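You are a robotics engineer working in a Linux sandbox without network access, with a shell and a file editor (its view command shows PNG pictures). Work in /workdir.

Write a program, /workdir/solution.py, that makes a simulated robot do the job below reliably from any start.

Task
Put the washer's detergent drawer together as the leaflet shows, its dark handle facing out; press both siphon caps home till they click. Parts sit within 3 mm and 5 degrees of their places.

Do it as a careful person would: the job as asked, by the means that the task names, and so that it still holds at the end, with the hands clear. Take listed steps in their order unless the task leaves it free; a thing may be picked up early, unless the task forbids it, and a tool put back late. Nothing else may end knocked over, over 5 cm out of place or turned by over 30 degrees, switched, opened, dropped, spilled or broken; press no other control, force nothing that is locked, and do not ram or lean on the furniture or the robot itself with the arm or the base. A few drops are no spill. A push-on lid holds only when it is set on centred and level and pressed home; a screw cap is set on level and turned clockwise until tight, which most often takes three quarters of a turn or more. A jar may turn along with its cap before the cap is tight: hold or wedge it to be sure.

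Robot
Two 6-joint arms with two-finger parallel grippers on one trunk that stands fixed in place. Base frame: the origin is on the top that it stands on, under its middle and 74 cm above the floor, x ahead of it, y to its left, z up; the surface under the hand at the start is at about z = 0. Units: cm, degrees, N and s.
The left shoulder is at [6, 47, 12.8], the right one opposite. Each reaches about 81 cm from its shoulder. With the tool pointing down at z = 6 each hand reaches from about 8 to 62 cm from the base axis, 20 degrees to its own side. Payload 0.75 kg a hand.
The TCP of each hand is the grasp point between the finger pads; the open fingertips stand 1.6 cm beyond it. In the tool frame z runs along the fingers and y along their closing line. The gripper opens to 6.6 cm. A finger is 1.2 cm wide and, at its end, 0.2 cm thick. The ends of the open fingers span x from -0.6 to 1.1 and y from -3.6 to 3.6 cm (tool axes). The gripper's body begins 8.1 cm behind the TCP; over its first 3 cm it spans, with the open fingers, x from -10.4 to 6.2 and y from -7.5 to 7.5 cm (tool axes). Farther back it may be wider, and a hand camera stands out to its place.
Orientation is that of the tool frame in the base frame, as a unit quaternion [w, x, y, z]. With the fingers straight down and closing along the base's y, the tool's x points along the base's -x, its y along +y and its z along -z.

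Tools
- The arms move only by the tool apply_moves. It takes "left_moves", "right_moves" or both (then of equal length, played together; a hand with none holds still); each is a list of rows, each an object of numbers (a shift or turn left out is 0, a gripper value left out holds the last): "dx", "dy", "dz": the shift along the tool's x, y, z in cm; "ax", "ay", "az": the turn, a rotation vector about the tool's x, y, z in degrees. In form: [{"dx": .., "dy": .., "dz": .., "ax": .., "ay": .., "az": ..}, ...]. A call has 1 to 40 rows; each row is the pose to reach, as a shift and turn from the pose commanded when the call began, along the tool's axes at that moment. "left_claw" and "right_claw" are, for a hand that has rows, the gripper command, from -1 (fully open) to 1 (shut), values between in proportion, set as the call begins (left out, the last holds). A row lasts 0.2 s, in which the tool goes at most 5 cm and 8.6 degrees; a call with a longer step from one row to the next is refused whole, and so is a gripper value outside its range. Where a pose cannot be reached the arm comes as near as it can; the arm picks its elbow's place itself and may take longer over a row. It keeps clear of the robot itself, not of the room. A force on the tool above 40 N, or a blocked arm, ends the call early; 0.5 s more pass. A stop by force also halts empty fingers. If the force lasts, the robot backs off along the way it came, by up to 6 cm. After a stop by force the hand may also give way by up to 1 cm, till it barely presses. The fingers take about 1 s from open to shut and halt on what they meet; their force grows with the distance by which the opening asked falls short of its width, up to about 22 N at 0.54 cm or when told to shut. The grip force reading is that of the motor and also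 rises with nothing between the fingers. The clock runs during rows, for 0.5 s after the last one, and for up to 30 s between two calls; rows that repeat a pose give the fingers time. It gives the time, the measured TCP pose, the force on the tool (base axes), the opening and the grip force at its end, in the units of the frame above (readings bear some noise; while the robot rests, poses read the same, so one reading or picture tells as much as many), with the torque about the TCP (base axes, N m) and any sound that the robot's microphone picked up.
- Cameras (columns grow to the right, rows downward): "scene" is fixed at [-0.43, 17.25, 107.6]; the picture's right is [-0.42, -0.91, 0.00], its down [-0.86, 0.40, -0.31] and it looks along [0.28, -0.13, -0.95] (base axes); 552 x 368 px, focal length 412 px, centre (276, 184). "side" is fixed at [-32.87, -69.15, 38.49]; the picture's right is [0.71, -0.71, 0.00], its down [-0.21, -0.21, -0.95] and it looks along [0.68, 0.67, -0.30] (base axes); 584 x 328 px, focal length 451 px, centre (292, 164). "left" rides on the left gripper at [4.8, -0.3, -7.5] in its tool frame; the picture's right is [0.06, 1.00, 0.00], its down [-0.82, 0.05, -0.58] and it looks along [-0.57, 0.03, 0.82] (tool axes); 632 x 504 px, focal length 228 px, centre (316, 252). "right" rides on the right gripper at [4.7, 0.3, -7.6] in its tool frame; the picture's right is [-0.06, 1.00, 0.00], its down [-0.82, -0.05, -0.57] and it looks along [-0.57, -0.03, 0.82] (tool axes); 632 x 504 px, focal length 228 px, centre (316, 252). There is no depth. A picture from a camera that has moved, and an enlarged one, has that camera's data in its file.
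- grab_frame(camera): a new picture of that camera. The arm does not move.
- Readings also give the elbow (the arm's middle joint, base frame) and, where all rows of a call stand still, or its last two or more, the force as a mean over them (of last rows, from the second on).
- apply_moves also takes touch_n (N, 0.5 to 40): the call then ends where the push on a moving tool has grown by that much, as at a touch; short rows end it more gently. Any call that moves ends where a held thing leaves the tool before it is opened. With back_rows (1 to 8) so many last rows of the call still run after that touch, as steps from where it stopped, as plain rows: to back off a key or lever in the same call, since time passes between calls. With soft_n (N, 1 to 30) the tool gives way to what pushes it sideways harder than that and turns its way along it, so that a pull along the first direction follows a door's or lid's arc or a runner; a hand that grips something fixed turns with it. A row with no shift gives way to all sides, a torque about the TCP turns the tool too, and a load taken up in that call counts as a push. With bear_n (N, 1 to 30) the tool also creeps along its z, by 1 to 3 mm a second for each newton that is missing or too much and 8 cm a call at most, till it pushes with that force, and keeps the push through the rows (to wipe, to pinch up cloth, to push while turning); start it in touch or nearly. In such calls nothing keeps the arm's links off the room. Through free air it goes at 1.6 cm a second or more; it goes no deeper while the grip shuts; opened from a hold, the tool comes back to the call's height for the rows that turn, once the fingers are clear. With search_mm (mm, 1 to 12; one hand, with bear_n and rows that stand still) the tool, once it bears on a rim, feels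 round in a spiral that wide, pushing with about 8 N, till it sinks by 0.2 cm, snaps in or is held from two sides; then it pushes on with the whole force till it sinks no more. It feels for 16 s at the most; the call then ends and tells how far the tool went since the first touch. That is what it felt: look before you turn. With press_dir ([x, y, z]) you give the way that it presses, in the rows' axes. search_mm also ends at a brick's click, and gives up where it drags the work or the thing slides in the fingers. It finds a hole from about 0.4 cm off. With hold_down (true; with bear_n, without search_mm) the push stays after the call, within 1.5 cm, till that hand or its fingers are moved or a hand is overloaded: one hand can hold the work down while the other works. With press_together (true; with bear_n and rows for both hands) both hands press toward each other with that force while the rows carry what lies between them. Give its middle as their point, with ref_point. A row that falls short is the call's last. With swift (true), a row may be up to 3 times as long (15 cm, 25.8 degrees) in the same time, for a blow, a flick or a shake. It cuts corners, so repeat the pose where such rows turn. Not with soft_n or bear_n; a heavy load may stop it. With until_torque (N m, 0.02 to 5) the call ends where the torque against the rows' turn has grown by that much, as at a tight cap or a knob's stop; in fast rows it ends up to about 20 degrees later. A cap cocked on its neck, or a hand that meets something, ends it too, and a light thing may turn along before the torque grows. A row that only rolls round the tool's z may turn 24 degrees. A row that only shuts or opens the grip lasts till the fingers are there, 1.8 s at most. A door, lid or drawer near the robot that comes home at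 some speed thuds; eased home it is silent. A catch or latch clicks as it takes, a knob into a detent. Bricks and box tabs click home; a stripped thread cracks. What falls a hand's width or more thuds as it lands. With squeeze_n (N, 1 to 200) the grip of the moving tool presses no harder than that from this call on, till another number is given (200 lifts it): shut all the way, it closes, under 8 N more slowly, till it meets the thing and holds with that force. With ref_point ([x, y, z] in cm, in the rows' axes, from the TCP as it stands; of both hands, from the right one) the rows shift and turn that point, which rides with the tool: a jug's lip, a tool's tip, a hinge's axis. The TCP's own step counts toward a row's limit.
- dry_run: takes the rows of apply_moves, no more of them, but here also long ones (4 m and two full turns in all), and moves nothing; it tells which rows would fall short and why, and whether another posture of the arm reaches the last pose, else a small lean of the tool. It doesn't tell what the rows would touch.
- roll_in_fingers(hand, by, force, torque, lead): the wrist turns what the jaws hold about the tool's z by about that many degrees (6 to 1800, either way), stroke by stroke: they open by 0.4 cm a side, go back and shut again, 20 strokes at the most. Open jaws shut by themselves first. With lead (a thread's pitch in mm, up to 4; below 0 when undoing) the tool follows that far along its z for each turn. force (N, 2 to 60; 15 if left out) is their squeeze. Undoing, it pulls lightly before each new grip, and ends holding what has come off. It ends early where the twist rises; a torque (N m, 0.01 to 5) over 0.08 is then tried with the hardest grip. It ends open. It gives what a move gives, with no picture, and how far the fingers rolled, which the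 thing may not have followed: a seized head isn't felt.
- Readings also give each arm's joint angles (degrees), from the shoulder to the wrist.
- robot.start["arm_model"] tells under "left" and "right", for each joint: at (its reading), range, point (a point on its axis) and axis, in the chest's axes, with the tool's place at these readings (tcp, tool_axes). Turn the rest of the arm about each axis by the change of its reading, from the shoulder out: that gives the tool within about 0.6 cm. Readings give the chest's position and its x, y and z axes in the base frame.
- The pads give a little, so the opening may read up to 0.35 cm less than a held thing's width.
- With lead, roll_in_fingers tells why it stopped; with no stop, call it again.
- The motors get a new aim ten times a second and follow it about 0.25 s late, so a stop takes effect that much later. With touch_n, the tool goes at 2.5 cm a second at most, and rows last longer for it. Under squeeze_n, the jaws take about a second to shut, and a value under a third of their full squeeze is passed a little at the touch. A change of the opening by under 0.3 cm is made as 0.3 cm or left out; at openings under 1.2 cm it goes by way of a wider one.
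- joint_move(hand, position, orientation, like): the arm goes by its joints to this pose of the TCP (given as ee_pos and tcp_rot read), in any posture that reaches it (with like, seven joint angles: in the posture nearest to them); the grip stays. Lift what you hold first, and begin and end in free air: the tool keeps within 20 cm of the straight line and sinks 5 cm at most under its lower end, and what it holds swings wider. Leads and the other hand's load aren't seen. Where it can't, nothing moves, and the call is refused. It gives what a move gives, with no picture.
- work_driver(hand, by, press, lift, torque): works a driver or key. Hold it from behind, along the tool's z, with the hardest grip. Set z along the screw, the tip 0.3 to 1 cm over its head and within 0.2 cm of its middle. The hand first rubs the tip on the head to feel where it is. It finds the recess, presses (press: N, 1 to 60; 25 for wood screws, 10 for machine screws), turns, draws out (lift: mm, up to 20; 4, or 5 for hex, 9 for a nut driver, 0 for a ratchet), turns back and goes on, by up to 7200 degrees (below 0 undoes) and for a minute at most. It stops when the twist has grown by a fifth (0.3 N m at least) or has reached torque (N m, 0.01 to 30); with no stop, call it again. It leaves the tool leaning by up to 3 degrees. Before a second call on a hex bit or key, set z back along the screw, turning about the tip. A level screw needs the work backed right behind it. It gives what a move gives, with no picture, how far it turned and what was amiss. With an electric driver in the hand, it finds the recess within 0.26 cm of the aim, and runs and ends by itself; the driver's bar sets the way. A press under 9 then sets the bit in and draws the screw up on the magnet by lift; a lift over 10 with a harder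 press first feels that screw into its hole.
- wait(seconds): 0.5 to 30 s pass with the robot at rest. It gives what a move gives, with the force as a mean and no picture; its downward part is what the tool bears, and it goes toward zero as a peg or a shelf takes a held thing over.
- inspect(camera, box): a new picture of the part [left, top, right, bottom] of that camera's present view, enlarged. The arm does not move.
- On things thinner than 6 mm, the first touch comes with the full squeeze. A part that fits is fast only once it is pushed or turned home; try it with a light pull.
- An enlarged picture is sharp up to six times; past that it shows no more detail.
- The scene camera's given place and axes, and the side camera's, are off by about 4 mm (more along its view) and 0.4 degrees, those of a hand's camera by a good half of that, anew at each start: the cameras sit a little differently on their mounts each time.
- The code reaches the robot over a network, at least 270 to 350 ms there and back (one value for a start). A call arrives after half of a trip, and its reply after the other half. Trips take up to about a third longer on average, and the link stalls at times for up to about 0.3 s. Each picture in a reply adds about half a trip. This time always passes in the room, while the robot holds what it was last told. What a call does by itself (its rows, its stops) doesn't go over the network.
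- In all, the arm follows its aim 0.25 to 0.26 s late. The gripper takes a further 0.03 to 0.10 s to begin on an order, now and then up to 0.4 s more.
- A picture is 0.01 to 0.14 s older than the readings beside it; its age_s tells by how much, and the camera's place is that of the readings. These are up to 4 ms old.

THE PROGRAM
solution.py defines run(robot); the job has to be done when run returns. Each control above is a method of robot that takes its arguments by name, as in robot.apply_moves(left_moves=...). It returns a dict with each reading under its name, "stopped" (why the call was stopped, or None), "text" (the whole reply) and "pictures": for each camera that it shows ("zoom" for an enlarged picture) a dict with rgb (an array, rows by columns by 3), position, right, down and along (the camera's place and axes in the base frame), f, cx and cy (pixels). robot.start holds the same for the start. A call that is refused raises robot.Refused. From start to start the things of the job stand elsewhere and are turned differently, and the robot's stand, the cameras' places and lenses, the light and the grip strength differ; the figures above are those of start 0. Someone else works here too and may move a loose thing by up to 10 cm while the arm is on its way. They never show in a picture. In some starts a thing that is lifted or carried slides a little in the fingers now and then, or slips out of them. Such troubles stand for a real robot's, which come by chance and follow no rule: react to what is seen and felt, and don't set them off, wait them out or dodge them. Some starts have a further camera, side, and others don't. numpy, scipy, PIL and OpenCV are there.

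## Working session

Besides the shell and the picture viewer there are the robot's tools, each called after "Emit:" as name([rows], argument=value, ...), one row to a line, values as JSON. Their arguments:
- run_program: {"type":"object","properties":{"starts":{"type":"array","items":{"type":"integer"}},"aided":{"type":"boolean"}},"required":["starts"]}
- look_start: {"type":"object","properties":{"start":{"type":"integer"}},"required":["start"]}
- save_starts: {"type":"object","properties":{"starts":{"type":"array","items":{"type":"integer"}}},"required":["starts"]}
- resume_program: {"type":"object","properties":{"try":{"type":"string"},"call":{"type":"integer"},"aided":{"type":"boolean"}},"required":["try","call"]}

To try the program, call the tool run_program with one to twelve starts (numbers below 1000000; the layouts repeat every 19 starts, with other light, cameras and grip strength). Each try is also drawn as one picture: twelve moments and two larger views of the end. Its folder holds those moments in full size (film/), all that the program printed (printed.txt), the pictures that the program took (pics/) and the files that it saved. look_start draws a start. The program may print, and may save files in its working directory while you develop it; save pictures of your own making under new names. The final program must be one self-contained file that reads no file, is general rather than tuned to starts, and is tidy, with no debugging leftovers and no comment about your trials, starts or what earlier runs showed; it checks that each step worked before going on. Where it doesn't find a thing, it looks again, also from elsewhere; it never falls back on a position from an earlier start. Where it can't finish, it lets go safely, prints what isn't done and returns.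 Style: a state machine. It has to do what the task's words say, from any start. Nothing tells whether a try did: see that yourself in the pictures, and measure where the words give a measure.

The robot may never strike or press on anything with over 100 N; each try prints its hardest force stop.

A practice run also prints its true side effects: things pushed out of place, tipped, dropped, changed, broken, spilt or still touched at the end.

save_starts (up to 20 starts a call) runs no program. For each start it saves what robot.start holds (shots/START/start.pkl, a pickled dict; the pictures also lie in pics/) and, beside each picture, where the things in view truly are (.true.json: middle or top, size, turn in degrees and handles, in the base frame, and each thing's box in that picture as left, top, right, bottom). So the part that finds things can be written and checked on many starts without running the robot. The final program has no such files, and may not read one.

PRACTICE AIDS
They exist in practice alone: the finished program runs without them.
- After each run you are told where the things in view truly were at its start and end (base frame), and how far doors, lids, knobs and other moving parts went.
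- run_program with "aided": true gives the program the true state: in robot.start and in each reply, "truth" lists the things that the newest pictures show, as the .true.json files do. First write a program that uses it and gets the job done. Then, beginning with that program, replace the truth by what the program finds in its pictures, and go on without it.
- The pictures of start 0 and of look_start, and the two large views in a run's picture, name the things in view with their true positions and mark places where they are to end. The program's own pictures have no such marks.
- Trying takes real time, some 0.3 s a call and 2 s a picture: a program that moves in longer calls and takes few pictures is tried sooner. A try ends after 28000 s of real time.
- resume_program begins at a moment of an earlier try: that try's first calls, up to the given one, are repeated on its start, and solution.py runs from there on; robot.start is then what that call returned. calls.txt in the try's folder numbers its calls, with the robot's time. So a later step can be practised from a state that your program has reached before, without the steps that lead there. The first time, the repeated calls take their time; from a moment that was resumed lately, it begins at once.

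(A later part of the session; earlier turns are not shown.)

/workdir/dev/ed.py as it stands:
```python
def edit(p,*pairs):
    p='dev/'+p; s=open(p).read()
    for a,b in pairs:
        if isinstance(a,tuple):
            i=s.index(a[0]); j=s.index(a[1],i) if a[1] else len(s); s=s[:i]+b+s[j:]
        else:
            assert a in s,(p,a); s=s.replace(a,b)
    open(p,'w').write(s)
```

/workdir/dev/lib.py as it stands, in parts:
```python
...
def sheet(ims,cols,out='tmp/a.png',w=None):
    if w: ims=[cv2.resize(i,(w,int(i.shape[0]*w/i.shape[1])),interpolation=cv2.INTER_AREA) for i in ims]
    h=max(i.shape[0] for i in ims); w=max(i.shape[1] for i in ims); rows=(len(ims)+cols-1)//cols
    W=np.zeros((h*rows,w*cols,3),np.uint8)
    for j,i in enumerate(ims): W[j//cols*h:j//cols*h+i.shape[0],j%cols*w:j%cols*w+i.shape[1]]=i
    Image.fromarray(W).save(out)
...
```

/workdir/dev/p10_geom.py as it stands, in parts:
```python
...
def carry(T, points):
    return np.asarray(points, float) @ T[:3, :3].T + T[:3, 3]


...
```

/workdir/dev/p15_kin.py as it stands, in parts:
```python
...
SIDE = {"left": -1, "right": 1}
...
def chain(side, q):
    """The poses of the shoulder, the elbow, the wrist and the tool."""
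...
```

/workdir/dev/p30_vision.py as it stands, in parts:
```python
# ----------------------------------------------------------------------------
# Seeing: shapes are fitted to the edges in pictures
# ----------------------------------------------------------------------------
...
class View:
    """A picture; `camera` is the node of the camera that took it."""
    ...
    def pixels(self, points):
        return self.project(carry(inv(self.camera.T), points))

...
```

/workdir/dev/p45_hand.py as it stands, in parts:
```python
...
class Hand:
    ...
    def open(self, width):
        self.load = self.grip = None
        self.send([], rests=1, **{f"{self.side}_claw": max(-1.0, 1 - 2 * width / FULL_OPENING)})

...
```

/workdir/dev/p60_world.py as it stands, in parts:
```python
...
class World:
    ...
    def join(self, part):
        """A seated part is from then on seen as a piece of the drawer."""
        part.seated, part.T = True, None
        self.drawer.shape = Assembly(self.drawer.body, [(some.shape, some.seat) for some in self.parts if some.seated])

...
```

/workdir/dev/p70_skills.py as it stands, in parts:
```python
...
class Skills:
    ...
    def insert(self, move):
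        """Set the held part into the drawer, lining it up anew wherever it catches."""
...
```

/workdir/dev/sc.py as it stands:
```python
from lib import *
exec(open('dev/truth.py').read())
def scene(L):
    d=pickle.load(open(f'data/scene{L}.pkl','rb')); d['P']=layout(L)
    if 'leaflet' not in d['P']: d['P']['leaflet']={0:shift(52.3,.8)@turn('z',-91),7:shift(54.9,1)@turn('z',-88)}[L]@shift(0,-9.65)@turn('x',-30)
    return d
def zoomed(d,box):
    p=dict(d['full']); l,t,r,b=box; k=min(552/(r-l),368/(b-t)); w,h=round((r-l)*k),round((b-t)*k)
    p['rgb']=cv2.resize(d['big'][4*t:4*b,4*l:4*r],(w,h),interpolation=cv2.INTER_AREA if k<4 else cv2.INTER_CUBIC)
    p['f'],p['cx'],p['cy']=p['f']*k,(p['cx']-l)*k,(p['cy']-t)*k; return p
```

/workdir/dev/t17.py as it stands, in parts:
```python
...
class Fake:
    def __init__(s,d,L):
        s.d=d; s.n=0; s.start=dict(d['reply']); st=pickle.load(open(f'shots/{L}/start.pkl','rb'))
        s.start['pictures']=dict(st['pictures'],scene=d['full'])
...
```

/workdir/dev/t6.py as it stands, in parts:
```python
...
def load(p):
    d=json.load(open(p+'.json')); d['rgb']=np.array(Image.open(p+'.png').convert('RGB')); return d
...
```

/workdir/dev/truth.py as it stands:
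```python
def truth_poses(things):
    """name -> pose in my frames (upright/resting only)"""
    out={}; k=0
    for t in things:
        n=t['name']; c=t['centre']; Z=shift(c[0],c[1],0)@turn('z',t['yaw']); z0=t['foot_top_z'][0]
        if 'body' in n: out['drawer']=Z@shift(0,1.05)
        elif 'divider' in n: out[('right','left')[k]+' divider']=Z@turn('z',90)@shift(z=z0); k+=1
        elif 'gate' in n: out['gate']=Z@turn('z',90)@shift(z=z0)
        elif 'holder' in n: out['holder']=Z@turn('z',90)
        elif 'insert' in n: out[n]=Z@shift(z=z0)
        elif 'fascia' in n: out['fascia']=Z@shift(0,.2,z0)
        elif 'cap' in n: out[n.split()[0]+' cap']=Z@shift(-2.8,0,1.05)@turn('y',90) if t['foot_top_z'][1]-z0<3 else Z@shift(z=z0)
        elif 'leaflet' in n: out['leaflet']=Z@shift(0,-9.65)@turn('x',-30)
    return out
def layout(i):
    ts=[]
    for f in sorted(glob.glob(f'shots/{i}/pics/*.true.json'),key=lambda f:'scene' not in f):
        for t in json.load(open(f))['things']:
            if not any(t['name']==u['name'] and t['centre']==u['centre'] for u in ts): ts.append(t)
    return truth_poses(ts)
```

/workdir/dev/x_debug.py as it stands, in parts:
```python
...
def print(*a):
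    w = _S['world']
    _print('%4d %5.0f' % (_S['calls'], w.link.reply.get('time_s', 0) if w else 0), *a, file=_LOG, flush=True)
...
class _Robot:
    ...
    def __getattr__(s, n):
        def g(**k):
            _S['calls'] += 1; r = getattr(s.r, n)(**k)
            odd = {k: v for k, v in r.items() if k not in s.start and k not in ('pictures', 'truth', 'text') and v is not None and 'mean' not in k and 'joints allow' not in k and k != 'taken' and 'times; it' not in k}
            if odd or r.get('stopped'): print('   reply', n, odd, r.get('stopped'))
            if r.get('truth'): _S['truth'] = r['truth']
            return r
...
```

View /workdir/tmp/a.png

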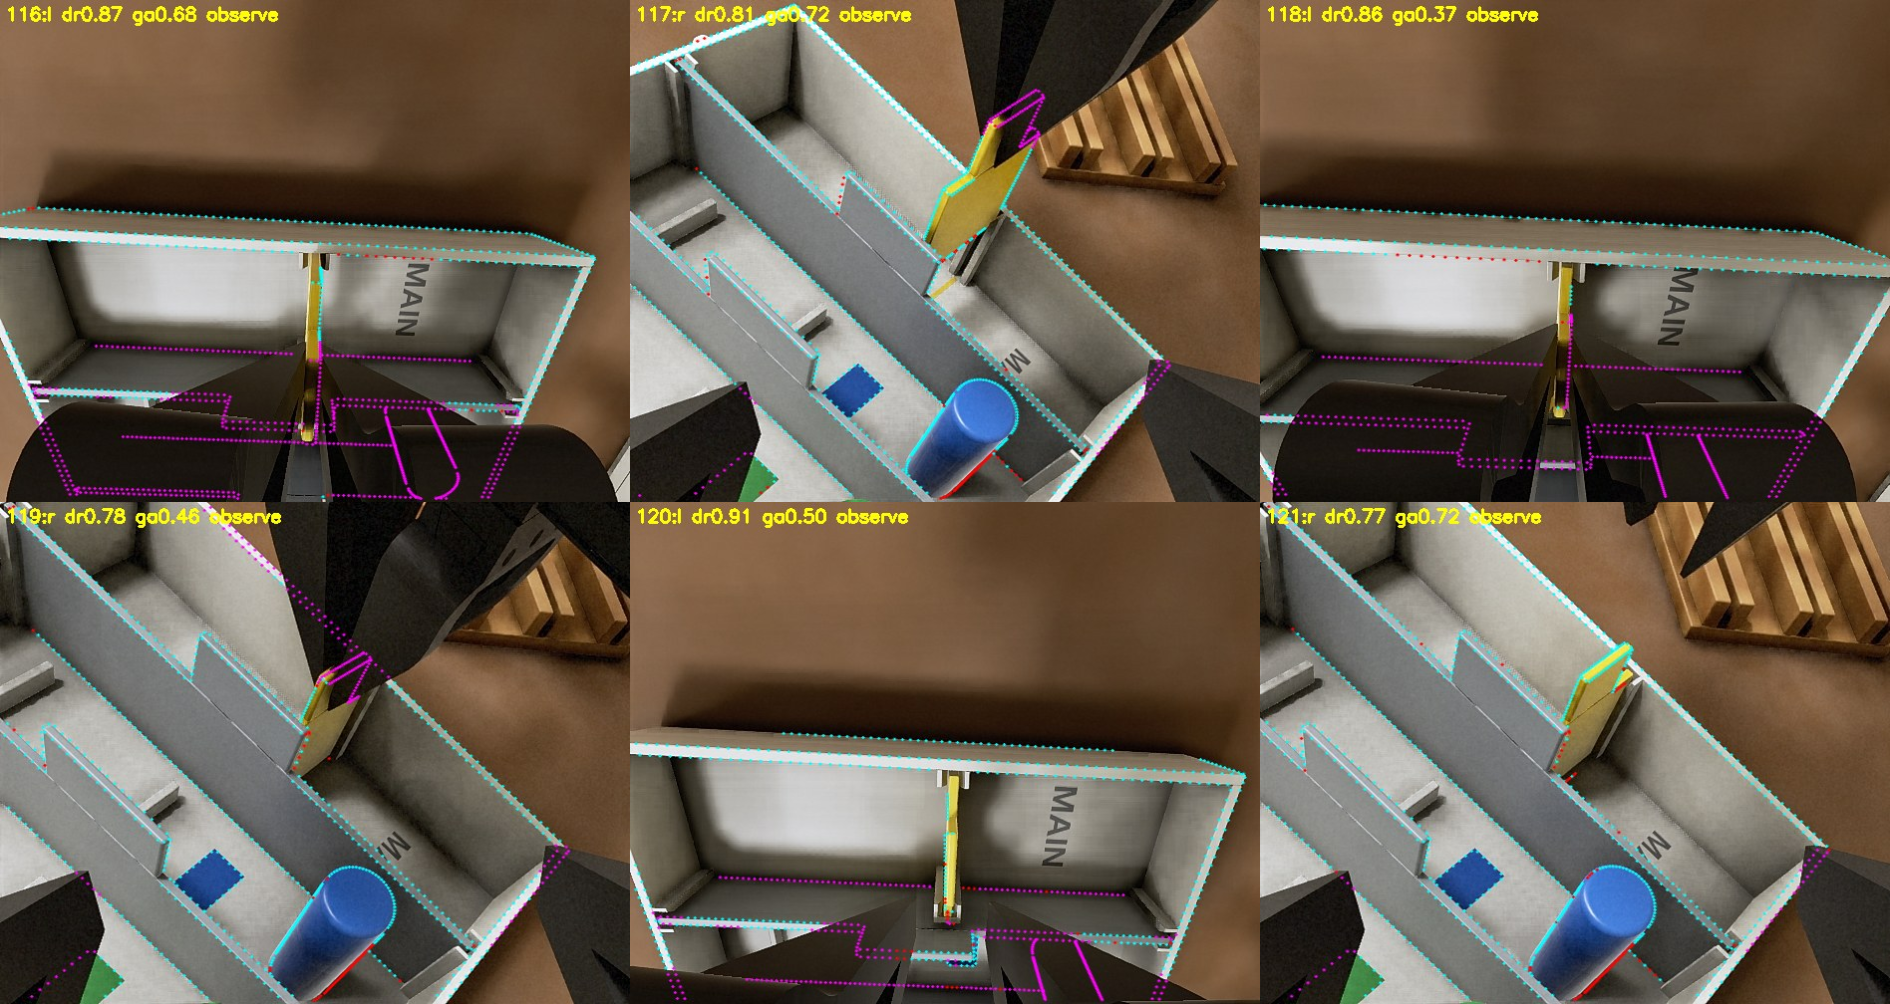

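```bash
cd /workdir; python - <<'E'
import json,glob
d=json.load(open(glob.glob('shots/5/pics/*scene.true.json')[0]))
for t in (d if isinstance(d,list) else d['things']): print({k:v for k,v in t.items() if k in('name','size','what')})
E
cat > dev/seatrel.py <<'E'
import sys,re,math
for line in sys.stdin:
    it=re.findall(r'([a-z ]+) middle \[([-\d.]+), ([-\d.]+), ([-\d.]+)\], turned ([-\d.]+)',line)
    if not it: continue
    n,x,y,z,a=it[0]; a=math.radians(float(a)); c,s=math.cos(a),math.sin(a); ox,oy=float(x)-1.05*s,float(y)+1.05*c
    print(' | '.join('%s %.2f %.2f %s'%(n.split()[-2][:4],(float(x)-ox)*c+(float(y)-oy)*s,-(float(x)-ox)*s+(float(y)-oy)*c,z) for n,x,y,z,_ in it[1:9]))
E
python dev/seatrel.py <<'E'
detergent drawer body middle [22.2, -3.7, 2.2], turned -67.0 degrees; divider wall middle [24.3, -5.8, 3.3], turned 112.0 degrees; divider wall middle [22.1, -0.8, 3.3], turned -67.0 degrees; liquid gate middle [21.9, 2.3, 3.3], turned 22.0 degrees; softener insert middle [19.4, -4.8, 3.3], turned -67.0 degrees; bleach insert middle [21.5, -9.8, 3.3], turned 112.0 degrees; drawer fascia middle [12.8, -7.6, 3.8], turned -67.0 degrees; blue siphon cap middle [28.9, -1.0, 3.2], turned 41.0 degrees; green siphon cap middle [31.0, -6.0, 3.2], turned -38.0 degrees
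detergent drawer body middle [36.6, 3.2, 2.2], turned -96.0 degrees; divider wall middle [37.9, 5.8, 3.3], turned -96.0 degrees; divider wall middle [37.4, 0.4, 3.3], turned -96.0 degrees; liquid gate middle [39.3, 8.6, 3.3], turned 174.0 degrees; softener insert middle [33.8, 3.6, 3.3], turned -96.0 degrees; bleach insert middle [33.2, -1.8, 3.3], turned 84.0 degrees; drawer fascia middle [26.6, 4.3, 3.8], turned -96.0 degrees; blue siphon cap middle [43.9, 2.5, 3.2], turned -107.0 degrees; green siphon cap middle [43.3, -3.0, 3.3], turned -89.0 degrees
detergent drawer body middle [27.8, -2.2, 2.2], turned -100.0 degrees; divider wall middle [29.4, 0.3, 3.3], turned -100.0 degrees; divider wall middle [28.5, -5.1, 3.3], turned 80.0 degrees; liquid gate middle [30.8, 3.0, 3.3], turned 170.0 degrees; softener insert middle [24.9, -1.6, 3.3], turned -100.0 degrees; bleach insert middle [23.9, -7.0, 3.3], turned 81.0 degrees; drawer fascia middle [17.9, -0.6, 3.8], turned -100.0 degrees; blue siphon cap middle [34.9, -3.5, 3.2], turned -58.0 degrees; green siphon cap middle [34.0, -8.9, 3.2], turned -26.0 degrees
E
for s in 0 5 7; do grep -E 'observe.* grip  dr|press' runs/021_start$s/log.txt | cut -c1-170; echo; done
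```

```text
{'name': 'detergent drawer body', 'size': [17.0, 22.1, 4.4]}
{'name': 'divider wall', 'size': [0.3, 19.2, 5.8]}
{'name': 'divider wall', 'size': [0.3, 19.2, 5.8]}
{'name': 'liquid gate', 'size': [0.3, 4.8, 5.8]}
{'name': 'softener insert', 'size': [4.9, 5.4, 5.8]}
{'name': 'bleach insert', 'size': [4.9, 5.4, 5.8]}
{'name': 'drawer fascia', 'size': [19.0, 2.2, 6.0]}
{'name': 'blue siphon cap', 'size': [2.1, 2.1, 5.6]}
{'name': 'green siphon cap', 'size': [2.1, 2.1, 5.6]}
{'name': 'slotted holder', 'size': [12.0, 10.0, 2.2]}
{'name': 'leaflet', 'size': [42.0, 19.3, 26.5]}
divi 2.75 0.06 3.3 | divi -2.71 -0.01 3.3 | liqu -5.64 1.02 3.3 | soft -0.08 -4.06 3.3 | blea 5.34 -4.08 3.3 | draw -0.08 -11.23 3.8 | siph 0.13 6.17 3.2 | siph 5.56 6.15 3.2
divi -2.72 -0.03 3.3 | divi 2.70 0.04 3.3 | liqu -5.65 1.07 3.3 | soft -0.11 -3.88 3.3 | blea 5.33 -3.91 3.3 | draw -0.05 -11.11 3.8 | siph -0.07 6.28 3.2 | siph 5.47 6.26 3.3
divi -2.74 0.09 3.3 | divi 2.73 0.14 3.3 | liqu -5.64 1.00 3.3 | soft -0.09 -4.01 3.3 | blea 5.40 -4.06 3.3 | draw 0.14 -11.08 3.8 | siph 0.05 6.17 3.2 | siph 5.52 6.22 3.2
 111   247   observe [0.03 -0.11 0.11|0.2 -0.3 0.1] grip  dr [ 23.3  -3.2 -67.2] 44:l dr0.88 bl0.77 | 45:r dr0.92 bl0.73
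 123   279   press True 
 185   406   observe [0.01 -0.04 0.13|0.2 -0.2 0.4] grip  dr [ 23.3  -3.2 -67.3] 66:r dr0.65 gr0.68 | 67:l dr0.79 gr0.75
 193   433   press True 
 274   582   observe [0.09 0.04 -0.12|-1.7 0.3 1.2] grip  dr [ 23.2  -3.6 -67.9] 92:l dr0.71 ri0.60 | 93:r dr0.65 ri0.89
 320   673   observe [0.09 -0.45 -0.00|-2.5 -0.1 -0.4] grip  dr [ 23.1  -3.4 -68.7] 107:l dr0.60 le0.59 | 108:r dr0.77 le0.71
 343   728    reply apply_moves {'the left upper arm leant on something, up to 51 N': '', 'hardest press of base, trunk or arm so far': '50 N', 'stops so far': 1, 'stoppe
 344   735    reply apply_moves {'the left upper arm leant on something, up to 7 N': '', 'hardest press of base, trunk or arm so far': '50 N', 'stops so far': 1} None
 345   736    reply apply_moves {'hardest press of base, trunk or arm so far': '50 N', 'stops so far': 1} None
 346   743    reply apply_moves {'hardest press of base, trunk or arm so far': '50 N', 'stops so far': 1} None
 347   752    reply apply_moves {'hardest press of base, trunk or arm so far': '50 N', 'stops so far': 1} None
 350   754    reply apply_moves {'hardest press of base, trunk or arm so far': '50 N', 'stops so far': 1} None
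 351   758    reply apply_moves {'hardest press of base, trunk or arm so far': '50 N', 'stops so far': 1} None
 352   767    reply apply_moves {'hardest press of base, trunk or arm so far': '50 N', 'stops so far': 1} None
 353   769    reply apply_moves {'hardest press of base, trunk or arm so far': '50 N', 'stops so far': 1} None
 354   770    reply apply_moves {'the left upper arm leant on something, up to 25 N': '', 'hardest press of base, trunk or arm so far': '50 N', 'stops so far': 1} None
 357   776    reply apply_moves {'the left upper arm leant on something, up to 24 N': '', 'hardest press of base, trunk or arm so far': '50 N', 'stops so far': 1} None
 358   779    reply apply_moves {'the left upper arm leant on something, up to 21 N': '', 'hardest press of base, trunk or arm so far': '50 N', 'stops so far': 1} None
 361   782    reply apply_moves {'the left upper arm leant on something, up to 20 N': '', 'hardest press of base, trunk or arm so far': '50 N', 'stops so far': 1} None
 362   786    reply apply_moves {'the left upper arm leant on something, up to 21 N': '', 'hardest press of base, trunk or arm so far': '50 N', 'stops so far': 1} None
 363   788    reply apply_moves {'the left upper arm leant on something, up to 19 N': '', 'hardest press of base, trunk or arm so far': '50 N', 'stops so far': 1} None
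 364   790    reply apply_moves {'the left upper arm leant on something, up to 20 N': '', 'hardest press of base, trunk or arm so far': '50 N', 'stops so far': 1} None
 365   792    reply apply_moves {'the left upper arm leant on something, up to 18 N': '', 'hardest press of base, trunk or arm so far': '50 N', 'stops so far': 1} None
 366   794    reply apply_moves {'the left upper arm leant on something, up to 16 N': '', 'hardest press of base, trunk or arm so far': '50 N', 'stops so far': 1} None
 367   796    reply apply_moves {'the left upper arm leant on something, up to 16 N': '', 'hardest press of base, trunk or arm so far': '50 N', 'stops so far': 1} None
 368   798    reply apply_moves {'the left upper arm leant on something, up to 15 N': '', 'hardest press of base, trunk or arm so far': '50 N', 'stops so far': 1} None
 369   800    reply apply_moves {'the left upper arm leant on something, up to 15 N': '', 'hardest press of base, trunk or arm so far': '50 N', 'stops so far': 1} None
 370   802    reply apply_moves {'the left upper arm leant on something, up to 15 N': '', 'hardest press of base, trunk or arm so far': '50 N', 'stops so far': 1} None
 371   804    reply apply_moves {'the left upper arm leant on something, up to 15 N': '', 'hardest press of base, trunk or arm so far': '50 N', 'stops so far': 1} None
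 372   806    reply apply_moves {'the left upper arm leant on something, up to 14 N': '', 'hardest press of base, trunk or arm so far': '50 N', 'stops so far': 1} None
 373   808    reply apply_moves {'the left upper arm leant on something, up to 13 N': '', 'hardest press of base, trunk or arm so far': '50 N', 'stops so far': 1} None
 374   810    reply apply_moves {'the left upper arm leant on something, up to 13 N': '', 'hardest press of base, trunk or arm so far': '50 N', 'stops so far': 1} None
 375   811    reply apply_moves {'the left upper arm leant on something, up to 12 N': '', 'hardest press of base, trunk or arm so far': '50 N', 'stops so far': 1} None
 378   813    reply apply_moves {'the left upper arm leant on something, up to 13 N': '', 'hardest press of base, trunk or arm so far': '50 N', 'stops so far': 1} None
 379   816    reply apply_moves {'the left upper arm leant on something, up to 12 N': '', 'hardest press of base, trunk or arm so far': '50 N', 'stops so far': 1} None
 380   818    reply apply_moves {'the left upper arm leant on something, up to 11 N': '', 'hardest press of base, trunk or arm so far': '50 N', 'stops so far': 1} None
 381   820    reply apply_moves {'the left upper arm leant on something, up to 12 N': '', 'hardest press of base, trunk or arm so far': '50 N', 'stops so far': 1} None
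 382   822    reply apply_moves {'the left upper arm leant on something, up to 12 N': '', 'hardest press of base, trunk or arm so far': '50 N', 'stops so far': 1} None
 383   823    reply apply_moves {'the left upper arm leant on something, up to 11 N': '', 'hardest press of base, trunk or arm so far': '50 N', 'stops so far': 1} None
 386   825    reply apply_moves {'the left upper arm leant on something, up to 11 N': '', 'hardest press of base, trunk or arm so far': '50 N', 'stops so far': 1} None
 387   828    reply apply_moves {'the left upper arm leant on something, up to 11 N': '', 'hardest press of base, trunk or arm so far': '50 N', 'stops so far': 1} None
 388   830    reply apply_moves {'the left upper arm leant on something, up to 12 N': '', 'hardest press of base, trunk or arm so far': '50 N', 'stops so far': 1} None
 390   832   observe [-0.06 0.09 -0.00|0.8 0.1 -0.1] grip  dr [ 23.4  -3.4 -67.2] 124:r dr0.60 le0.67 | 125:l dr0.82 le0.90
 391   832    reply apply_moves {'the left upper arm leant on something, up to 11 N': '', 'hardest press of base, trunk or arm so far': '50 N', 'stops so far': 1} None
 392   840    reply apply_moves {'hardest press of base, trunk or arm so far': '50 N', 'stops so far': 1} None
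 396   848    reply apply_moves {'hardest press of base, trunk or arm so far': '50 N', 'stops so far': 1} None
 397   852    reply apply_moves {'hardest press of base, trunk or arm so far': '50 N', 'stops so far': 1} None
 399   858    reply apply_moves {'hardest press of base, trunk or arm so far': '50 N', 'stops so far': 1} None
 401   860    reply apply_moves {'hardest press of base, trunk or arm so far': '50 N', 'stops so far': 1} None
 402   863    reply apply_moves {'hardest press of base, trunk or arm so far': '50 N', 'stops so far': 1} None
 403   865    reply apply_moves {'hardest press of base, trunk or arm so far': '50 N', 'stops so far': 1} None
 404   867    reply apply_moves {'hardest press of base, trunk or arm so far': '50 N', 'stops so far': 1} None
 405   869    reply apply_moves {'hardest press of base, trunk or arm so far': '50 N', 'stops so far': 1} None
 406   875    reply apply_moves {'hardest press of base, trunk or arm so far': '50 N', 'stops so far': 1} None
 407   877    reply apply_moves {'hardest press of base, trunk or arm so far': '50 N', 'stops so far': 1} None
 410   884    reply apply_moves {'hardest press of base, trunk or arm so far': '50 N', 'stops so far': 1} None
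 411   887    reply apply_moves {'hardest press of base, trunk or arm so far': '50 N', 'stops so far': 1} None
 414   890    reply apply_moves {'hardest press of base, trunk or arm so far': '50 N', 'stops so far': 1} None
 415   894    reply apply_moves {'hardest press of base, trunk or arm so far': '50 N', 'stops so far': 1} None
 416   896    reply apply_moves {'hardest press of base, trunk or arm so far': '50 N', 'stops so far': 1} None
 417   898    reply apply_moves {'hardest press of base, trunk or arm so far': '50 N', 'stops so far': 1} None
 418   899    reply apply_moves {'hardest press of base, trunk or arm so far': '50 N', 'stops so far': 1} None
 421   901    reply apply_moves {'hardest press of base, trunk or arm so far': '50 N', 'stops so far': 1} None
 422   905    reply apply_moves {'hardest press of base, trunk or arm so far': '50 N', 'stops so far': 1} None
 423   907    reply apply_moves {'hardest press of base, trunk or arm so far': '50 N', 'stops so far': 1} None
 424   909    reply apply_moves {'hardest press of base, trunk or arm so far': '50 N', 'stops so far': 1} None
 425   911    reply apply_moves {'hardest press of base, trunk or arm so far': '50 N', 'stops so far': 1} None
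 428   912    reply apply_moves {'hardest press of base, trunk or arm so far': '50 N', 'stops so far': 1} None
 429   917    reply apply_moves {'hardest press of base, trunk or arm so far': '50 N', 'stops so far': 1} None
 430   919    reply apply_moves {'hardest press of base, trunk or arm so far': '50 N', 'stops so far': 1} None
 432   920   observe [0.14 -0.00 0.00|-0.2 -1.6 0.1] grip  dr [ 23.5  -3.4 -67.3] 139:l dr0.90 ga0.62 | 140:r dr0.76 ga0.57
 433   920    reply apply_moves {'hardest press of base, trunk or arm so far': '50 N', 'stops so far': 1} None
 434   929    reply apply_moves {'hardest press of base, trunk or arm so far': '50 N', 'stops so far': 1} None
 438   936    reply apply_moves {'hardest press of base, trunk or arm so far': '50 N', 'stops so far': 1} None
 439   939    reply apply_moves {'hardest press of base, trunk or arm so far': '50 N', 'stops so far': 1} None
 441   946    reply apply_moves {'hardest press of base, trunk or arm so far': '50 N', 'stops so far': 1} None
 443   948    reply apply_moves {'hardest press of base, trunk or arm so far': '50 N', 'stops so far': 1} None
 444   950    reply apply_moves {'hardest press of base, trunk or arm so far': '50 N', 'stops so far': 1} None
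 445   952    reply apply_moves {'hardest press of base, trunk or arm so far': '50 N', 'stops so far': 1} None
 446   954    reply apply_moves {'hardest press of base, trunk or arm so far': '50 N', 'stops so far': 1} None
 447   956    reply apply_moves {'hardest press of base, trunk or arm so far': '50 N', 'stops so far': 1} None
 448   958    reply apply_moves {'hardest press of base, trunk or arm so far': '50 N', 'stops so far': 1} None
 449   961    reply apply_moves {'hardest press of base, trunk or arm so far': '50 N', 'stops so far': 1} None
 450   968    reply apply_moves {'hardest press of base, trunk or arm so far': '50 N', 'stops so far': 1} None
 451   970    reply apply_moves {'hardest press of base, trunk or arm so far': '50 N', 'stops so far': 1} None
 454   978    reply apply_moves {'hardest press of base, trunk or arm so far': '50 N', 'stops so far': 1} None
 455   982    reply apply_moves {'hardest press of base, trunk or arm so far': '50 N', 'stops so far': 1} None
 458   985    reply apply_moves {'hardest press of base, trunk or arm so far': '50 N', 'stops so far': 1} None
 459   989    reply apply_moves {'hardest press of base, trunk or arm so far': '50 N', 'stops so far': 1} None
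 460   992    reply apply_moves {'hardest press of base, trunk or arm so far': '50 N', 'stops so far': 1} None
 461   993    reply apply_moves {'hardest press of base, trunk or arm so far': '50 N', 'stops so far': 1} None
 462   996    reply apply_moves {'hardest press of base, trunk or arm so far': '50 N', 'stops so far': 1} None
 463   997    reply apply_moves {'hardest press of base, trunk or arm so far': '50 N', 'stops so far': 1} None
 464   999    reply apply_moves {'hardest press of base, trunk or arm so far': '50 N', 'stops so far': 1} None
 467  1000    reply apply_moves {'hardest press of base, trunk or arm so far': '50 N', 'stops so far': 1} None
 468  1005    reply apply_moves {'hardest press of base, trunk or arm so far': '50 N', 'stops so far': 1} None
 469  1007    reply apply_moves {'hardest press of base, trunk or arm so far': '50 N', 'stops so far': 1} None
 470  1009    reply apply_moves {'hardest press of base, trunk or arm so far': '50 N', 'stops so far': 1} None
 471  1011    reply apply_moves {'hardest press of base, trunk or arm so far': '50 N', 'stops so far': 1} None
 474  1012    reply apply_moves {'hardest press of base, trunk or arm so far': '50 N', 'stops so far': 1} None
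 475  1017    reply apply_moves {'hardest press of base, trunk or arm so far': '50 N', 'stops so far': 1} None
 478  1019    reply apply_moves {'hardest press of base, trunk or arm so far': '50 N', 'stops so far': 1} None
 479  1024    reply apply_moves {'hardest press of base, trunk or arm so far': '50 N', 'stops so far': 1} None
 480  1026    reply apply_moves {'hardest press of base, trunk or arm so far': '50 N', 'stops so far': 1} None
 481  1028    reply apply_moves {'hardest press of base, trunk or arm so far': '50 N', 'stops so far': 1} None
 482  1030    reply apply_moves {'hardest press of base, trunk or arm so far': '50 N', 'stops so far': 1} None
 483  1032    reply apply_moves {'hardest press of base, trunk or arm so far': '50 N', 'stops so far': 1} None
 484  1033    reply apply_moves {'hardest press of base, trunk or arm so far': '50 N', 'stops so far': 1} None
 487  1035    reply apply_moves {'hardest press of base, trunk or arm so far': '50 N', 'stops so far': 1} None
 488  1040    reply apply_moves {'hardest press of base, trunk or arm so far': '50 N', 'stops so far': 1} None
 491  1042    reply apply_moves {'hardest press of base, trunk or arm so far': '50 N', 'stops so far': 1} None
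 492  1046    reply apply_moves {'hardest press of base, trunk or arm so far': '50 N', 'stops so far': 1} None
 493  1048    reply apply_moves {'hardest press of base, trunk or arm so far': '50 N', 'stops so far': 1} None
 495  1049   observe [-0.15 -0.00 -0.02|-0.0 -0.3 0.2] grip  dr [ 23.6  -3.6 -67. ] 160:r dr0.71 so0.82 | 161:l dr0.68 so0.53
 496  1049    reply apply_moves {'hardest press of base, trunk or arm so far': '50 N', 'stops so far': 1} None
 497  1061    reply apply_moves {'hardest press of base, trunk or arm so far': '50 N', 'stops so far': 1} None
 501  1067    reply apply_moves {'hardest press of base, trunk or arm so far': '50 N', 'stops so far': 1} None
 502  1070    reply apply_moves {'hardest press of base, trunk or arm so far': '50 N', 'stops so far': 1} None
 504  1075    reply apply_moves {'hardest press of base, trunk or arm so far': '50 N', 'stops so far': 1} None
 506  1077    reply apply_moves {'hardest press of base, trunk or arm so far': '50 N', 'stops so far': 1} None
 507  1079    reply apply_moves {'hardest press of base, trunk or arm so far': '50 N', 'stops so far': 1} None
 508  1081    reply apply_moves {'hardest press of base, trunk or arm so far': '50 N', 'stops so far': 1} None
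 509  1083    reply apply_moves {'hardest press of base, trunk or arm so far': '50 N', 'stops so far': 1} None
 510  1085    reply apply_moves {'hardest press of base, trunk or arm so far': '50 N', 'stops so far': 1} None
 511  1087    reply apply_moves {'hardest press of base, trunk or arm so far': '50 N', 'stops so far': 1} None
 512  1089    reply apply_moves {'hardest press of base, trunk or arm so far': '50 N', 'stops so far': 1} None
 513  1096    reply apply_moves {'hardest press of base, trunk or arm so far': '50 N', 'stops so far': 1} None
 514  1097    reply apply_moves {'hardest press of base, trunk or arm so far': '50 N', 'stops so far': 1} None
 517  1105    reply apply_moves {'hardest press of base, trunk or arm so far': '50 N', 'stops so far': 1} None
 518  1109    reply apply_moves {'hardest press of base, trunk or arm so far': '50 N', 'stops so far': 1} None
 521  1112    reply apply_moves {'hardest press of base, trunk or arm so far': '50 N', 'stops so far': 1} None
 522  1116    reply apply_moves {'hardest press of base, trunk or arm so far': '50 N', 'stops so far': 1} None
 523  1119    reply apply_moves {'hardest press of base, trunk or arm so far': '50 N', 'stops so far': 1} None
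 524  1120    reply apply_moves {'hardest press of base, trunk or arm so far': '50 N', 'stops so far': 1} None
 525  1123    reply apply_moves {'hardest press of base, trunk or arm so far': '50 N', 'stops so far': 1} None
 526  1124    reply apply_moves {'hardest press of base, trunk or arm so far': '50 N', 'stops so far': 1} None
 527  1126    reply apply_moves {'hardest press of base, trunk or arm so far': '50 N', 'stops so far': 1} None
 530  1127    reply apply_moves {'hardest press of base, trunk or arm so far': '50 N', 'stops so far': 1} None
 531  1132    reply apply_moves {'hardest press of base, trunk or arm so far': '50 N', 'stops so far': 1} None
 532  1134    reply apply_moves {'hardest press of base, trunk or arm so far': '50 N', 'stops so far': 1} None
 533  1136    reply apply_moves {'hardest press of base, trunk or arm so far': '50 N', 'stops so far': 1} None
 534  1138    reply apply_moves {'hardest press of base, trunk or arm so far': '50 N', 'stops so far': 1} None
 537  1140    reply apply_moves {'hardest press of base, trunk or arm so far': '50 N', 'stops so far': 1} None
 538  1144    reply apply_moves {'hardest press of base, trunk or arm so far': '50 N', 'stops so far': 1} None
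 541  1147    reply apply_moves {'hardest press of base, trunk or arm so far': '50 N', 'stops so far': 1} None
 542  1151    reply apply_moves {'hardest press of base, trunk or arm so far': '50 N', 'stops so far': 1} None
 543  1154    reply apply_moves {'hardest press of base, trunk or arm so far': '50 N', 'stops so far': 1} None
 544  1155    reply apply_moves {'hardest press of base, trunk or arm so far': '50 N', 'stops so far': 1} None
 545  1157    reply apply_moves {'hardest press of base, trunk or arm so far': '50 N', 'stops so far': 1} None
 546  1159    reply apply_moves {'hardest press of base, trunk or arm so far': '50 N', 'stops so far': 1} None
 549  1160    reply apply_moves {'hardest press of base, trunk or arm so far': '50 N', 'stops so far': 1} None
 550  1165    reply apply_moves {'hardest press of base, trunk or arm so far': '50 N', 'stops so far': 1} None
 553  1167    reply apply_moves {'hardest press of base, trunk or arm so far': '50 N', 'stops so far': 1} None
 554  1172    reply apply_moves {'hardest press of base, trunk or arm so far': '50 N', 'stops so far': 1} None
 555  1174    reply apply_moves {'hardest press of base, trunk or arm so far': '50 N', 'stops so far': 1} None
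 557  1175   observe [-0.19 0.04 -0.03|0.1 0.2 -0.3] grip  dr [ 23.6  -3.7 -67. ] 181:r dr0.62 bl0.80 | 182:l dr0.61 bl0.58
 558  1175    reply apply_moves {'hardest press of base, trunk or arm so far': '50 N', 'stops so far': 1} None
 559  1186    reply apply_moves {'hardest press of base, trunk or arm so far': '50 N', 'stops so far': 1} None
 563  1192    reply apply_moves {'hardest press of base, trunk or arm so far': '50 N', 'stops so far': 1} None
 565  1200    reply apply_moves {'hardest press of base, trunk or arm so far': '50 N', 'stops so far': 1} None
 566  1203    reply apply_moves {'hardest press of base, trunk or arm so far': '50 N', 'stops so far': 1} None
 568  1209    reply apply_moves {'hardest press of base, trunk or arm so far': '50 N', 'stops so far': 1} None
 570  1211    reply apply_moves {'hardest press of base, trunk or arm so far': '50 N', 'stops so far': 1} None
 571  1213    reply apply_moves {'hardest press of base, trunk or arm so far': '50 N', 'stops so far': 1} None
 572  1216    reply apply_moves {'hardest press of base, trunk or arm so far': '50 N', 'stops so far': 1} None
 573  1217    reply apply_moves {'hardest press of base, trunk or arm so far': '50 N', 'stops so far': 1} None
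 574  1220    reply apply_moves {'hardest press of base, trunk or arm so far': '50 N', 'stops so far': 1} None
 575  1221    reply apply_moves {'hardest press of base, trunk or arm so far': '50 N', 'stops so far': 1} None
 576  1224    reply apply_moves {'hardest press of base, trunk or arm so far': '50 N', 'stops so far': 1} None
 577  1230    reply apply_moves {'hardest press of base, trunk or arm so far': '50 N', 'stops so far': 1} None
 578  1231    reply apply_moves {'hardest press of base, trunk or arm so far': '50 N', 'stops so far': 1} None
 581  1240    reply apply_moves {'hardest press of base, trunk or arm so far': '50 N', 'stops so far': 1} None
 582  1245    reply apply_moves {'hardest press of base, trunk or arm so far': '50 N', 'stops so far': 1} None
 585  1248    reply apply_moves {'hardest press of base, trunk or arm so far': '50 N', 'stops so far': 1} None
 586  1253    reply apply_moves {'hardest press of base, trunk or arm so far': '50 N', 'stops so far': 1} None
 587  1256    reply apply_moves {'hardest press of base, trunk or arm so far': '50 N', 'stops so far': 1} None
 588  1258    reply apply_moves {'hardest press of base, trunk or arm so far': '50 N', 'stops so far': 1} None
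 589  1259    reply apply_moves {'hardest press of base, trunk or arm so far': '50 N', 'stops so far': 1} None
 592  1261    reply apply_moves {'hardest press of base, trunk or arm so far': '50 N', 'stops so far': 1} None
 593  1266    reply apply_moves {'hardest press of base, trunk or arm so far': '50 N', 'stops so far': 1} None
 594  1268    reply apply_moves {'hardest press of base, trunk or arm so far': '50 N', 'stops so far': 1} None
 595  1270    reply apply_moves {'hardest press of base, trunk or arm so far': '50 N', 'stops so far': 1} None
 596  1272    reply apply_moves {'hardest press of base, trunk or arm so far': '50 N', 'stops so far': 1} None
 599  1274    reply apply_moves {'hardest press of base, trunk or arm so far': '50 N', 'stops so far': 1} None
 600  1279    reply apply_moves {'hardest press of base, trunk or arm so far': '50 N', 'stops so far': 1} None
 601  1281    reply apply_moves {'hardest press of base, trunk or arm so far': '50 N', 'stops so far': 1} None
 603  1283   observe [-0.03 -0.10 0.01|0.1 -0.0 0.0] grip  dr [ 23.6  -3.4 -67.4] 197:r dr0.72 fa0.85 | 198:l dr0.65 fa0.90
 604  1283    reply apply_moves {'hardest press of base, trunk or arm so far': '50 N', 'stops so far': 1} None
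 605  1295    reply apply_moves {'hardest press of base, trunk or arm so far': '50 N', 'stops so far': 1} None

 106   241   observe [-0.03 -0.13 0.08|-0.1 0.6 -0.0] grip  dr [ 37.5   2.9 -95.8] 44:r dr0.97 bl0.83 | 45:l dr0.97 bl0.82
 118   274   press True 
 187   416   observe [0.04 -0.00 0.02|0.1 0.2 -0.1] grip  dr [ 37.6   2.6 -95.6] 66:r dr0.73 gr0.65 | 67:l dr0.82 gr0.79
 197   446   press True 
 258   552   observe [0.05 -0.38 0.01|-3.8 -0.2 -1.3] grip  dr [ 37.6   3.  -95.7] 86:l dr0.82 ri0.64 | 87:r dr0.78 ri0.81
 305   641   observe [-0.02 -0.02 -0.02|-0.4 0.1 -0.1] grip  dr [ 37.5   2.8 -95.5] 101:l dr0.84 le0.54 | 102:r dr0.78 le0.77
 352   732   observe [0.06 0.15 -0.03|1.1 -0.5 1.2] grip  dr [ 37.6   2.8 -95.7] 116:l dr0.89 ga0.51 | 117:r dr0.82 ga0.77
 429   882   observe [-0.14 0.05 0.01|-0.0 -0.3 0.1] grip  dr [ 37.6   2.8 -95.3] 137:r dr0.76 so0.95 | 138:l dr0.73 so0.64
 503  1024   observe [-0.23 -0.02 -0.02|-0.1 -0.1 -0.0] grip  dr [ 37.8   2.8 -95.3] 158:r dr0.81 bl0.92 | 159:l dr0.65 bl0.61
 554  1142   observe [-0.05 -0.07 -0.00|0.7 0.1 0.5] grip  dr [ 37.8   3.1 -96.3] 174:r dr0.67 fa0.76 | 175:l dr0.70 fa0.83

  78   187   observe [-0.01 -0.09 0.09|0.1 0.2 0.0] grip  dr [  28.1   -2.8 -103.6] 39:r dr0.84 bl0.79 | 40:l dr0.97 bl0.83
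  87   211   press True 
 129   296   observe [-0.02 -0.15 0.13|-0.7 -0.1 -0.2] grip  dr [  27.9   -2.8 -103.5] 56:r dr0.88 gr0.71 | 57:l dr0.76 gr0.73
 138   322   press True 
 260   562   observe [0.13 0.06 -0.01|1.1 0.0 0.1] grip  dr [  28.3   -2.5 -100.3] 91:r dr0.75 ri0.63 | 92:l dr0.74 ri0.85
 307   657   observe [0.10 -0.00 -0.03|0.2 0.2 0.1] grip  dr [  28.5   -2.3 -100.3] 106:l dr0.71 le0.61 | 107:r dr0.87 le0.72
 390   825   observe [0.08 0.04 0.03|0.5 -0.0 0.3] grip  dr [  28.3   -2.5 -100.4] 131:l dr0.84 ga0.58 | 132:r dr0.75 ga0.69
 476  1002   observe [-0.15 -0.04 0.00|0.0 -0.1 -0.0] grip  dr [  28.5   -2.6 -100.6] 157:r dr0.65 so0.85 | 158:l dr0.76 so0.69
 541  1135   observe [-0.12 0.00 0.01|0.2 0.2 0.4] grip  dr [  28.4   -2.4 -100.5] 178:r dr0.71 bl0.84 | 179:l dr0.72 bl0.73
 635  1334   observe [0.07 -0.02 -0.01|-0.2 -0.1 -0.1] grip  dr [  28.4   -2.7 -100.2] 203:l dr0.69 fa0.90 | 204:r dr0.75 fa0.94
```

```bash
cd /workdir; python - <<'E'
import sys; sys.path.insert(0,'dev')
from ed import *
edit('x_debug.py',("and k != 'taken'","and 'so far' not in k and k != 'taken'"))
E
grep -l 'leant' runs/*/log.txt; for f in $(grep -l leant runs/*/log.txt); do echo $f; grep leant $f | head -2 | cut -c1-110; done
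cat > dev/t27.py <<'E'
from lib import *
for run,c in (('021_start0',(343,354,358,378,390)),('021_start1',(20,21))):
    A=pickle.load(open(f'runs/{run}/arm.pkl','rb'))
    for a in A:
        if a[1]=='left' and any(0<=a[0]-k<=1 for k in c): print(run,a[0],a[2],a[4],chain('left',a[4])[1][:3,3], carry(chain('left',a[4])[0],[0,0,30]))
import os
for run in sorted(glob.glob('runs/0[12]*/arm.pkl')):
    A=pickle.load(open(run,'rb'))
    try: print(run[5:-8],'%.1f'%max(carry(chain('left',a[4])[0],[0,0,30])[1] for a in A if a[1]=='left'),end='; ')
    except Exception as e: pass
E
python dev/t27.py; grep -E '^ *(20|343) ' runs/021_start1/log.txt | cut -c1-400
```

```text
runs/021_start0/log.txt
runs/021_start1/log.txt
runs/021_start0/log.txt
 343   728    reply apply_moves {'the left upper arm leant on something, up to 51 N': '', 'hardest press of ba
 344   735    reply apply_moves {'the left upper arm leant on something, up to 7 N': '', 'hardest press of bas
runs/021_start1/log.txt
  20    34    reply apply_moves {'the left upper arm leant on something, up to 51 N': '', 'hardest press of ba
  21    42    reply apply_moves {'the left upper arm leant on something, up to 6 N': '', 'hardest press of bas
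021_start0 354 [ 40.29 -29.56 147.68  66.07  41.69 -72.8 ] [ 38.93 -29.88 146.9   65.96  42.33 -72.85] [-1.58 53.12 41.8 ] [-5.63 56.39 38.81]
021_start0 391 [  2.48 -32.55 110.7   -3.72  99.59   3.  ] [  2.14 -31.63 110.8   -2.74  99.22   2.35] [-4.62 47.4  41.49] [-9.72 47.59 38.34]
021_start1 21 [ -1.91 -30.76 109.09   0.96 102.88  -5.13] [ -3.35 -30.19 109.96   2.37 102.82  -5.86] [-3.88 46.42 41.75] [-9.06 46.12 38.73]
021_start0 56.4; 021_start1 47.3; 021_start13 52.8; 021_start2 61.7; 021_start3 56.2; 021_start4 54.0; 021_start5 58.0; 021_start7 55.6;   20    34    reply apply_moves {'the left upper arm leant on something, up to 51 N': '', 'hardest press of base, trunk or arm so far': '51 N', 'stops so far': 1, 'stopped in row 29 (left hand)': 'the arm was blocked (upper arm on something outside); the commanded pose is now the measured one'} stopped in row 29 (left hand): the arm was blocked (upper arm on something outside); the commanded pose 
  20    42 Setback: the left arm was stopped: stopped in row 29 (left hand): the arm was blocked (upper arm on something outside); the commanded pose is now the measured one.
```

View /workdir/runs/021_start1/film.png

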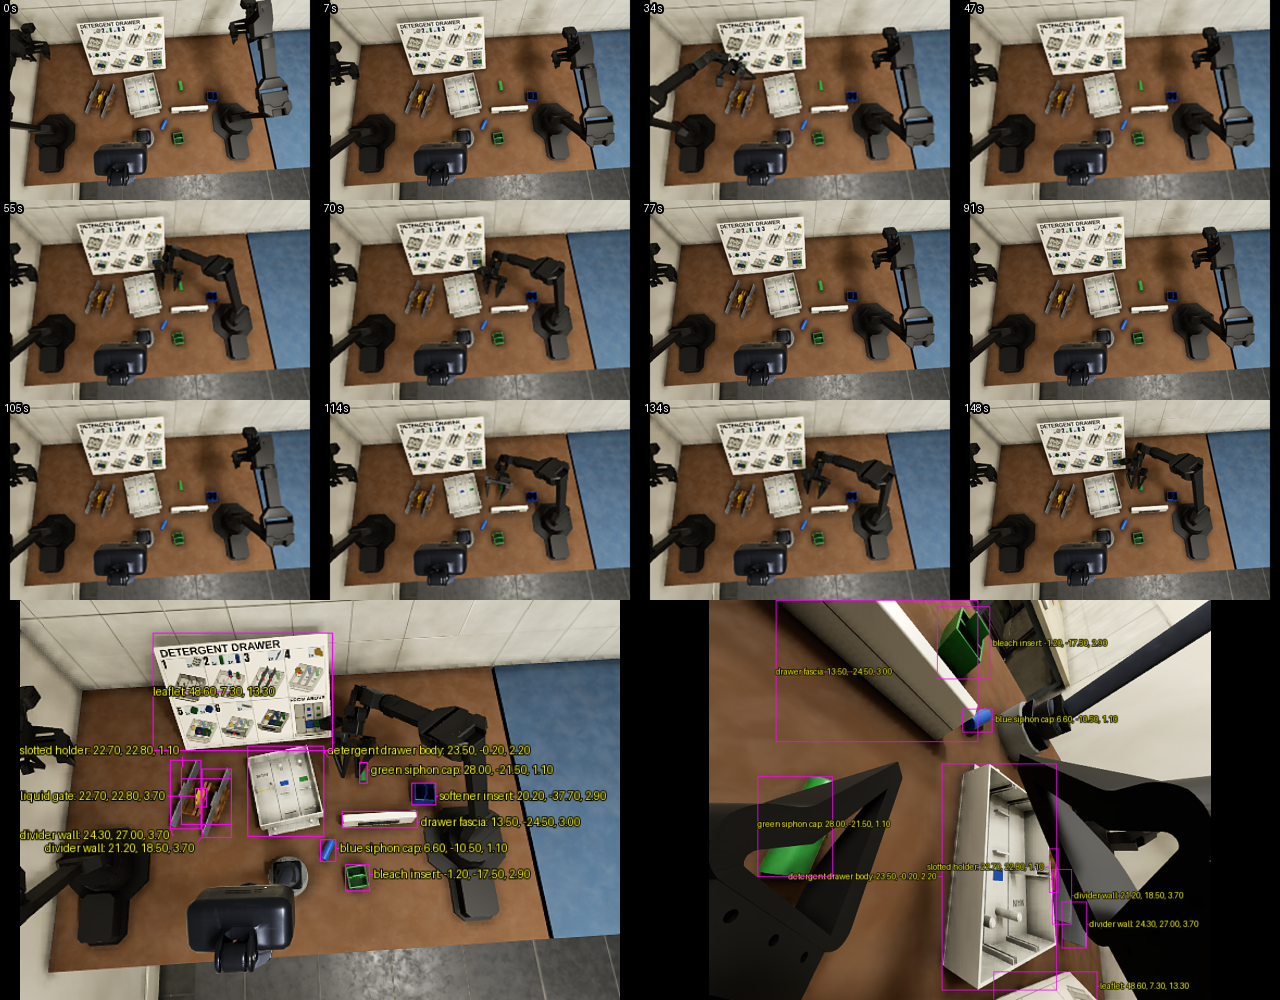

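```bash
cd /workdir; cat > dev/t28.py <<'E'
from sc import *
ims=[]
for L in range(19):
    d=scene(L); v=View(d['full'])
    xs=np.arange(70,-15,-0.5); ys=np.arange(85,45,-0.25)
    P=np.stack(np.broadcast_arrays(xs[:,None],ys[None,:],0.0),-1)
    im=cv2.remap(v.rgb,v.pixels(P).astype(np.float32),None,cv2.INTER_LINEAR).clip(0,255).astype(np.uint8)
    for y in (55,60,65,70,75): cv2.line(im,(int((85-y)*4),0),(int((85-y)*4),12 if y%10 else 25),(255,0,0),1)
    cv2.putText(im,str(L),(3,160),0,0.6,(0,255,255),2); ims.append(im)
sheet(ims,10)
E
python dev/t28.py
```

```text
(no output)
```

View /workdir/tmp/a.png

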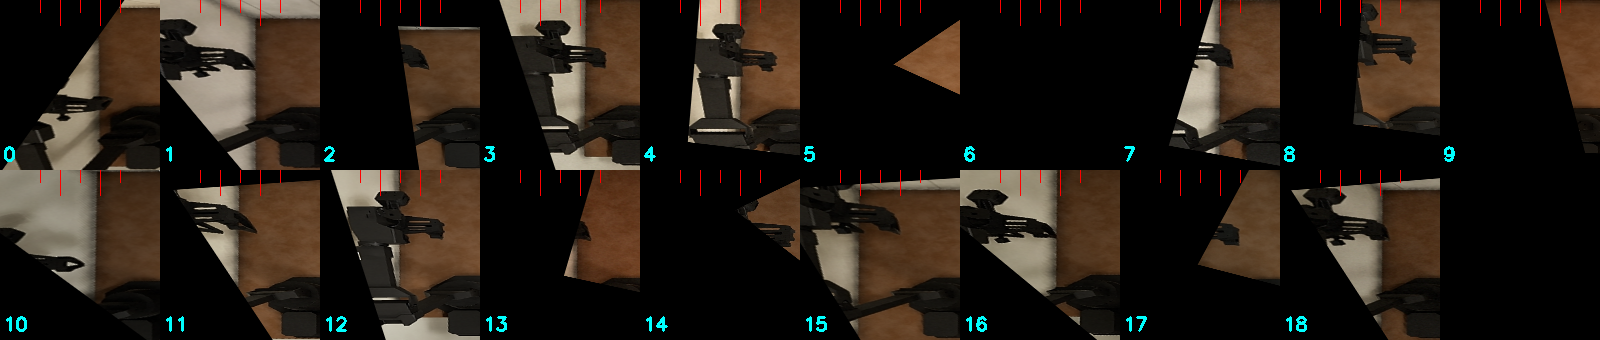

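```bash
cd /workdir; cat > dev/t28.py <<'E'
from lib import *
ims=[]
for side in ('left','right'):
  for L in range(19):
    st=pickle.load(open(f'shots/{L}/start.pkl','rb')); v=View(st['pictures'][side]); s=-SIDE[side]
    xs=np.arange(70,0,-0.4); ys=np.arange(85,45,-0.25)
    P=np.stack(np.broadcast_arrays(xs[:,None],s*ys[None,:],0.0),-1)
    im=cv2.remap(v.rgb,v.pixels(P).astype(np.float32),None,cv2.INTER_LINEAR).clip(0,255).astype(np.uint8)
    for y in (55,60,65,70,75): cv2.line(im,(int((85-y)*4),0),(int((85-y)*4),12 if y%10 else 25),(255,0,0),1)
    cv2.putText(im,side[0]+str(L),(3,160),0,0.6,(0,255,255),2); ims.append(im)
  ims.append(ims[0]*0)
sheet(ims,10)
E
python dev/t28.py
```

```text
(no output)
```

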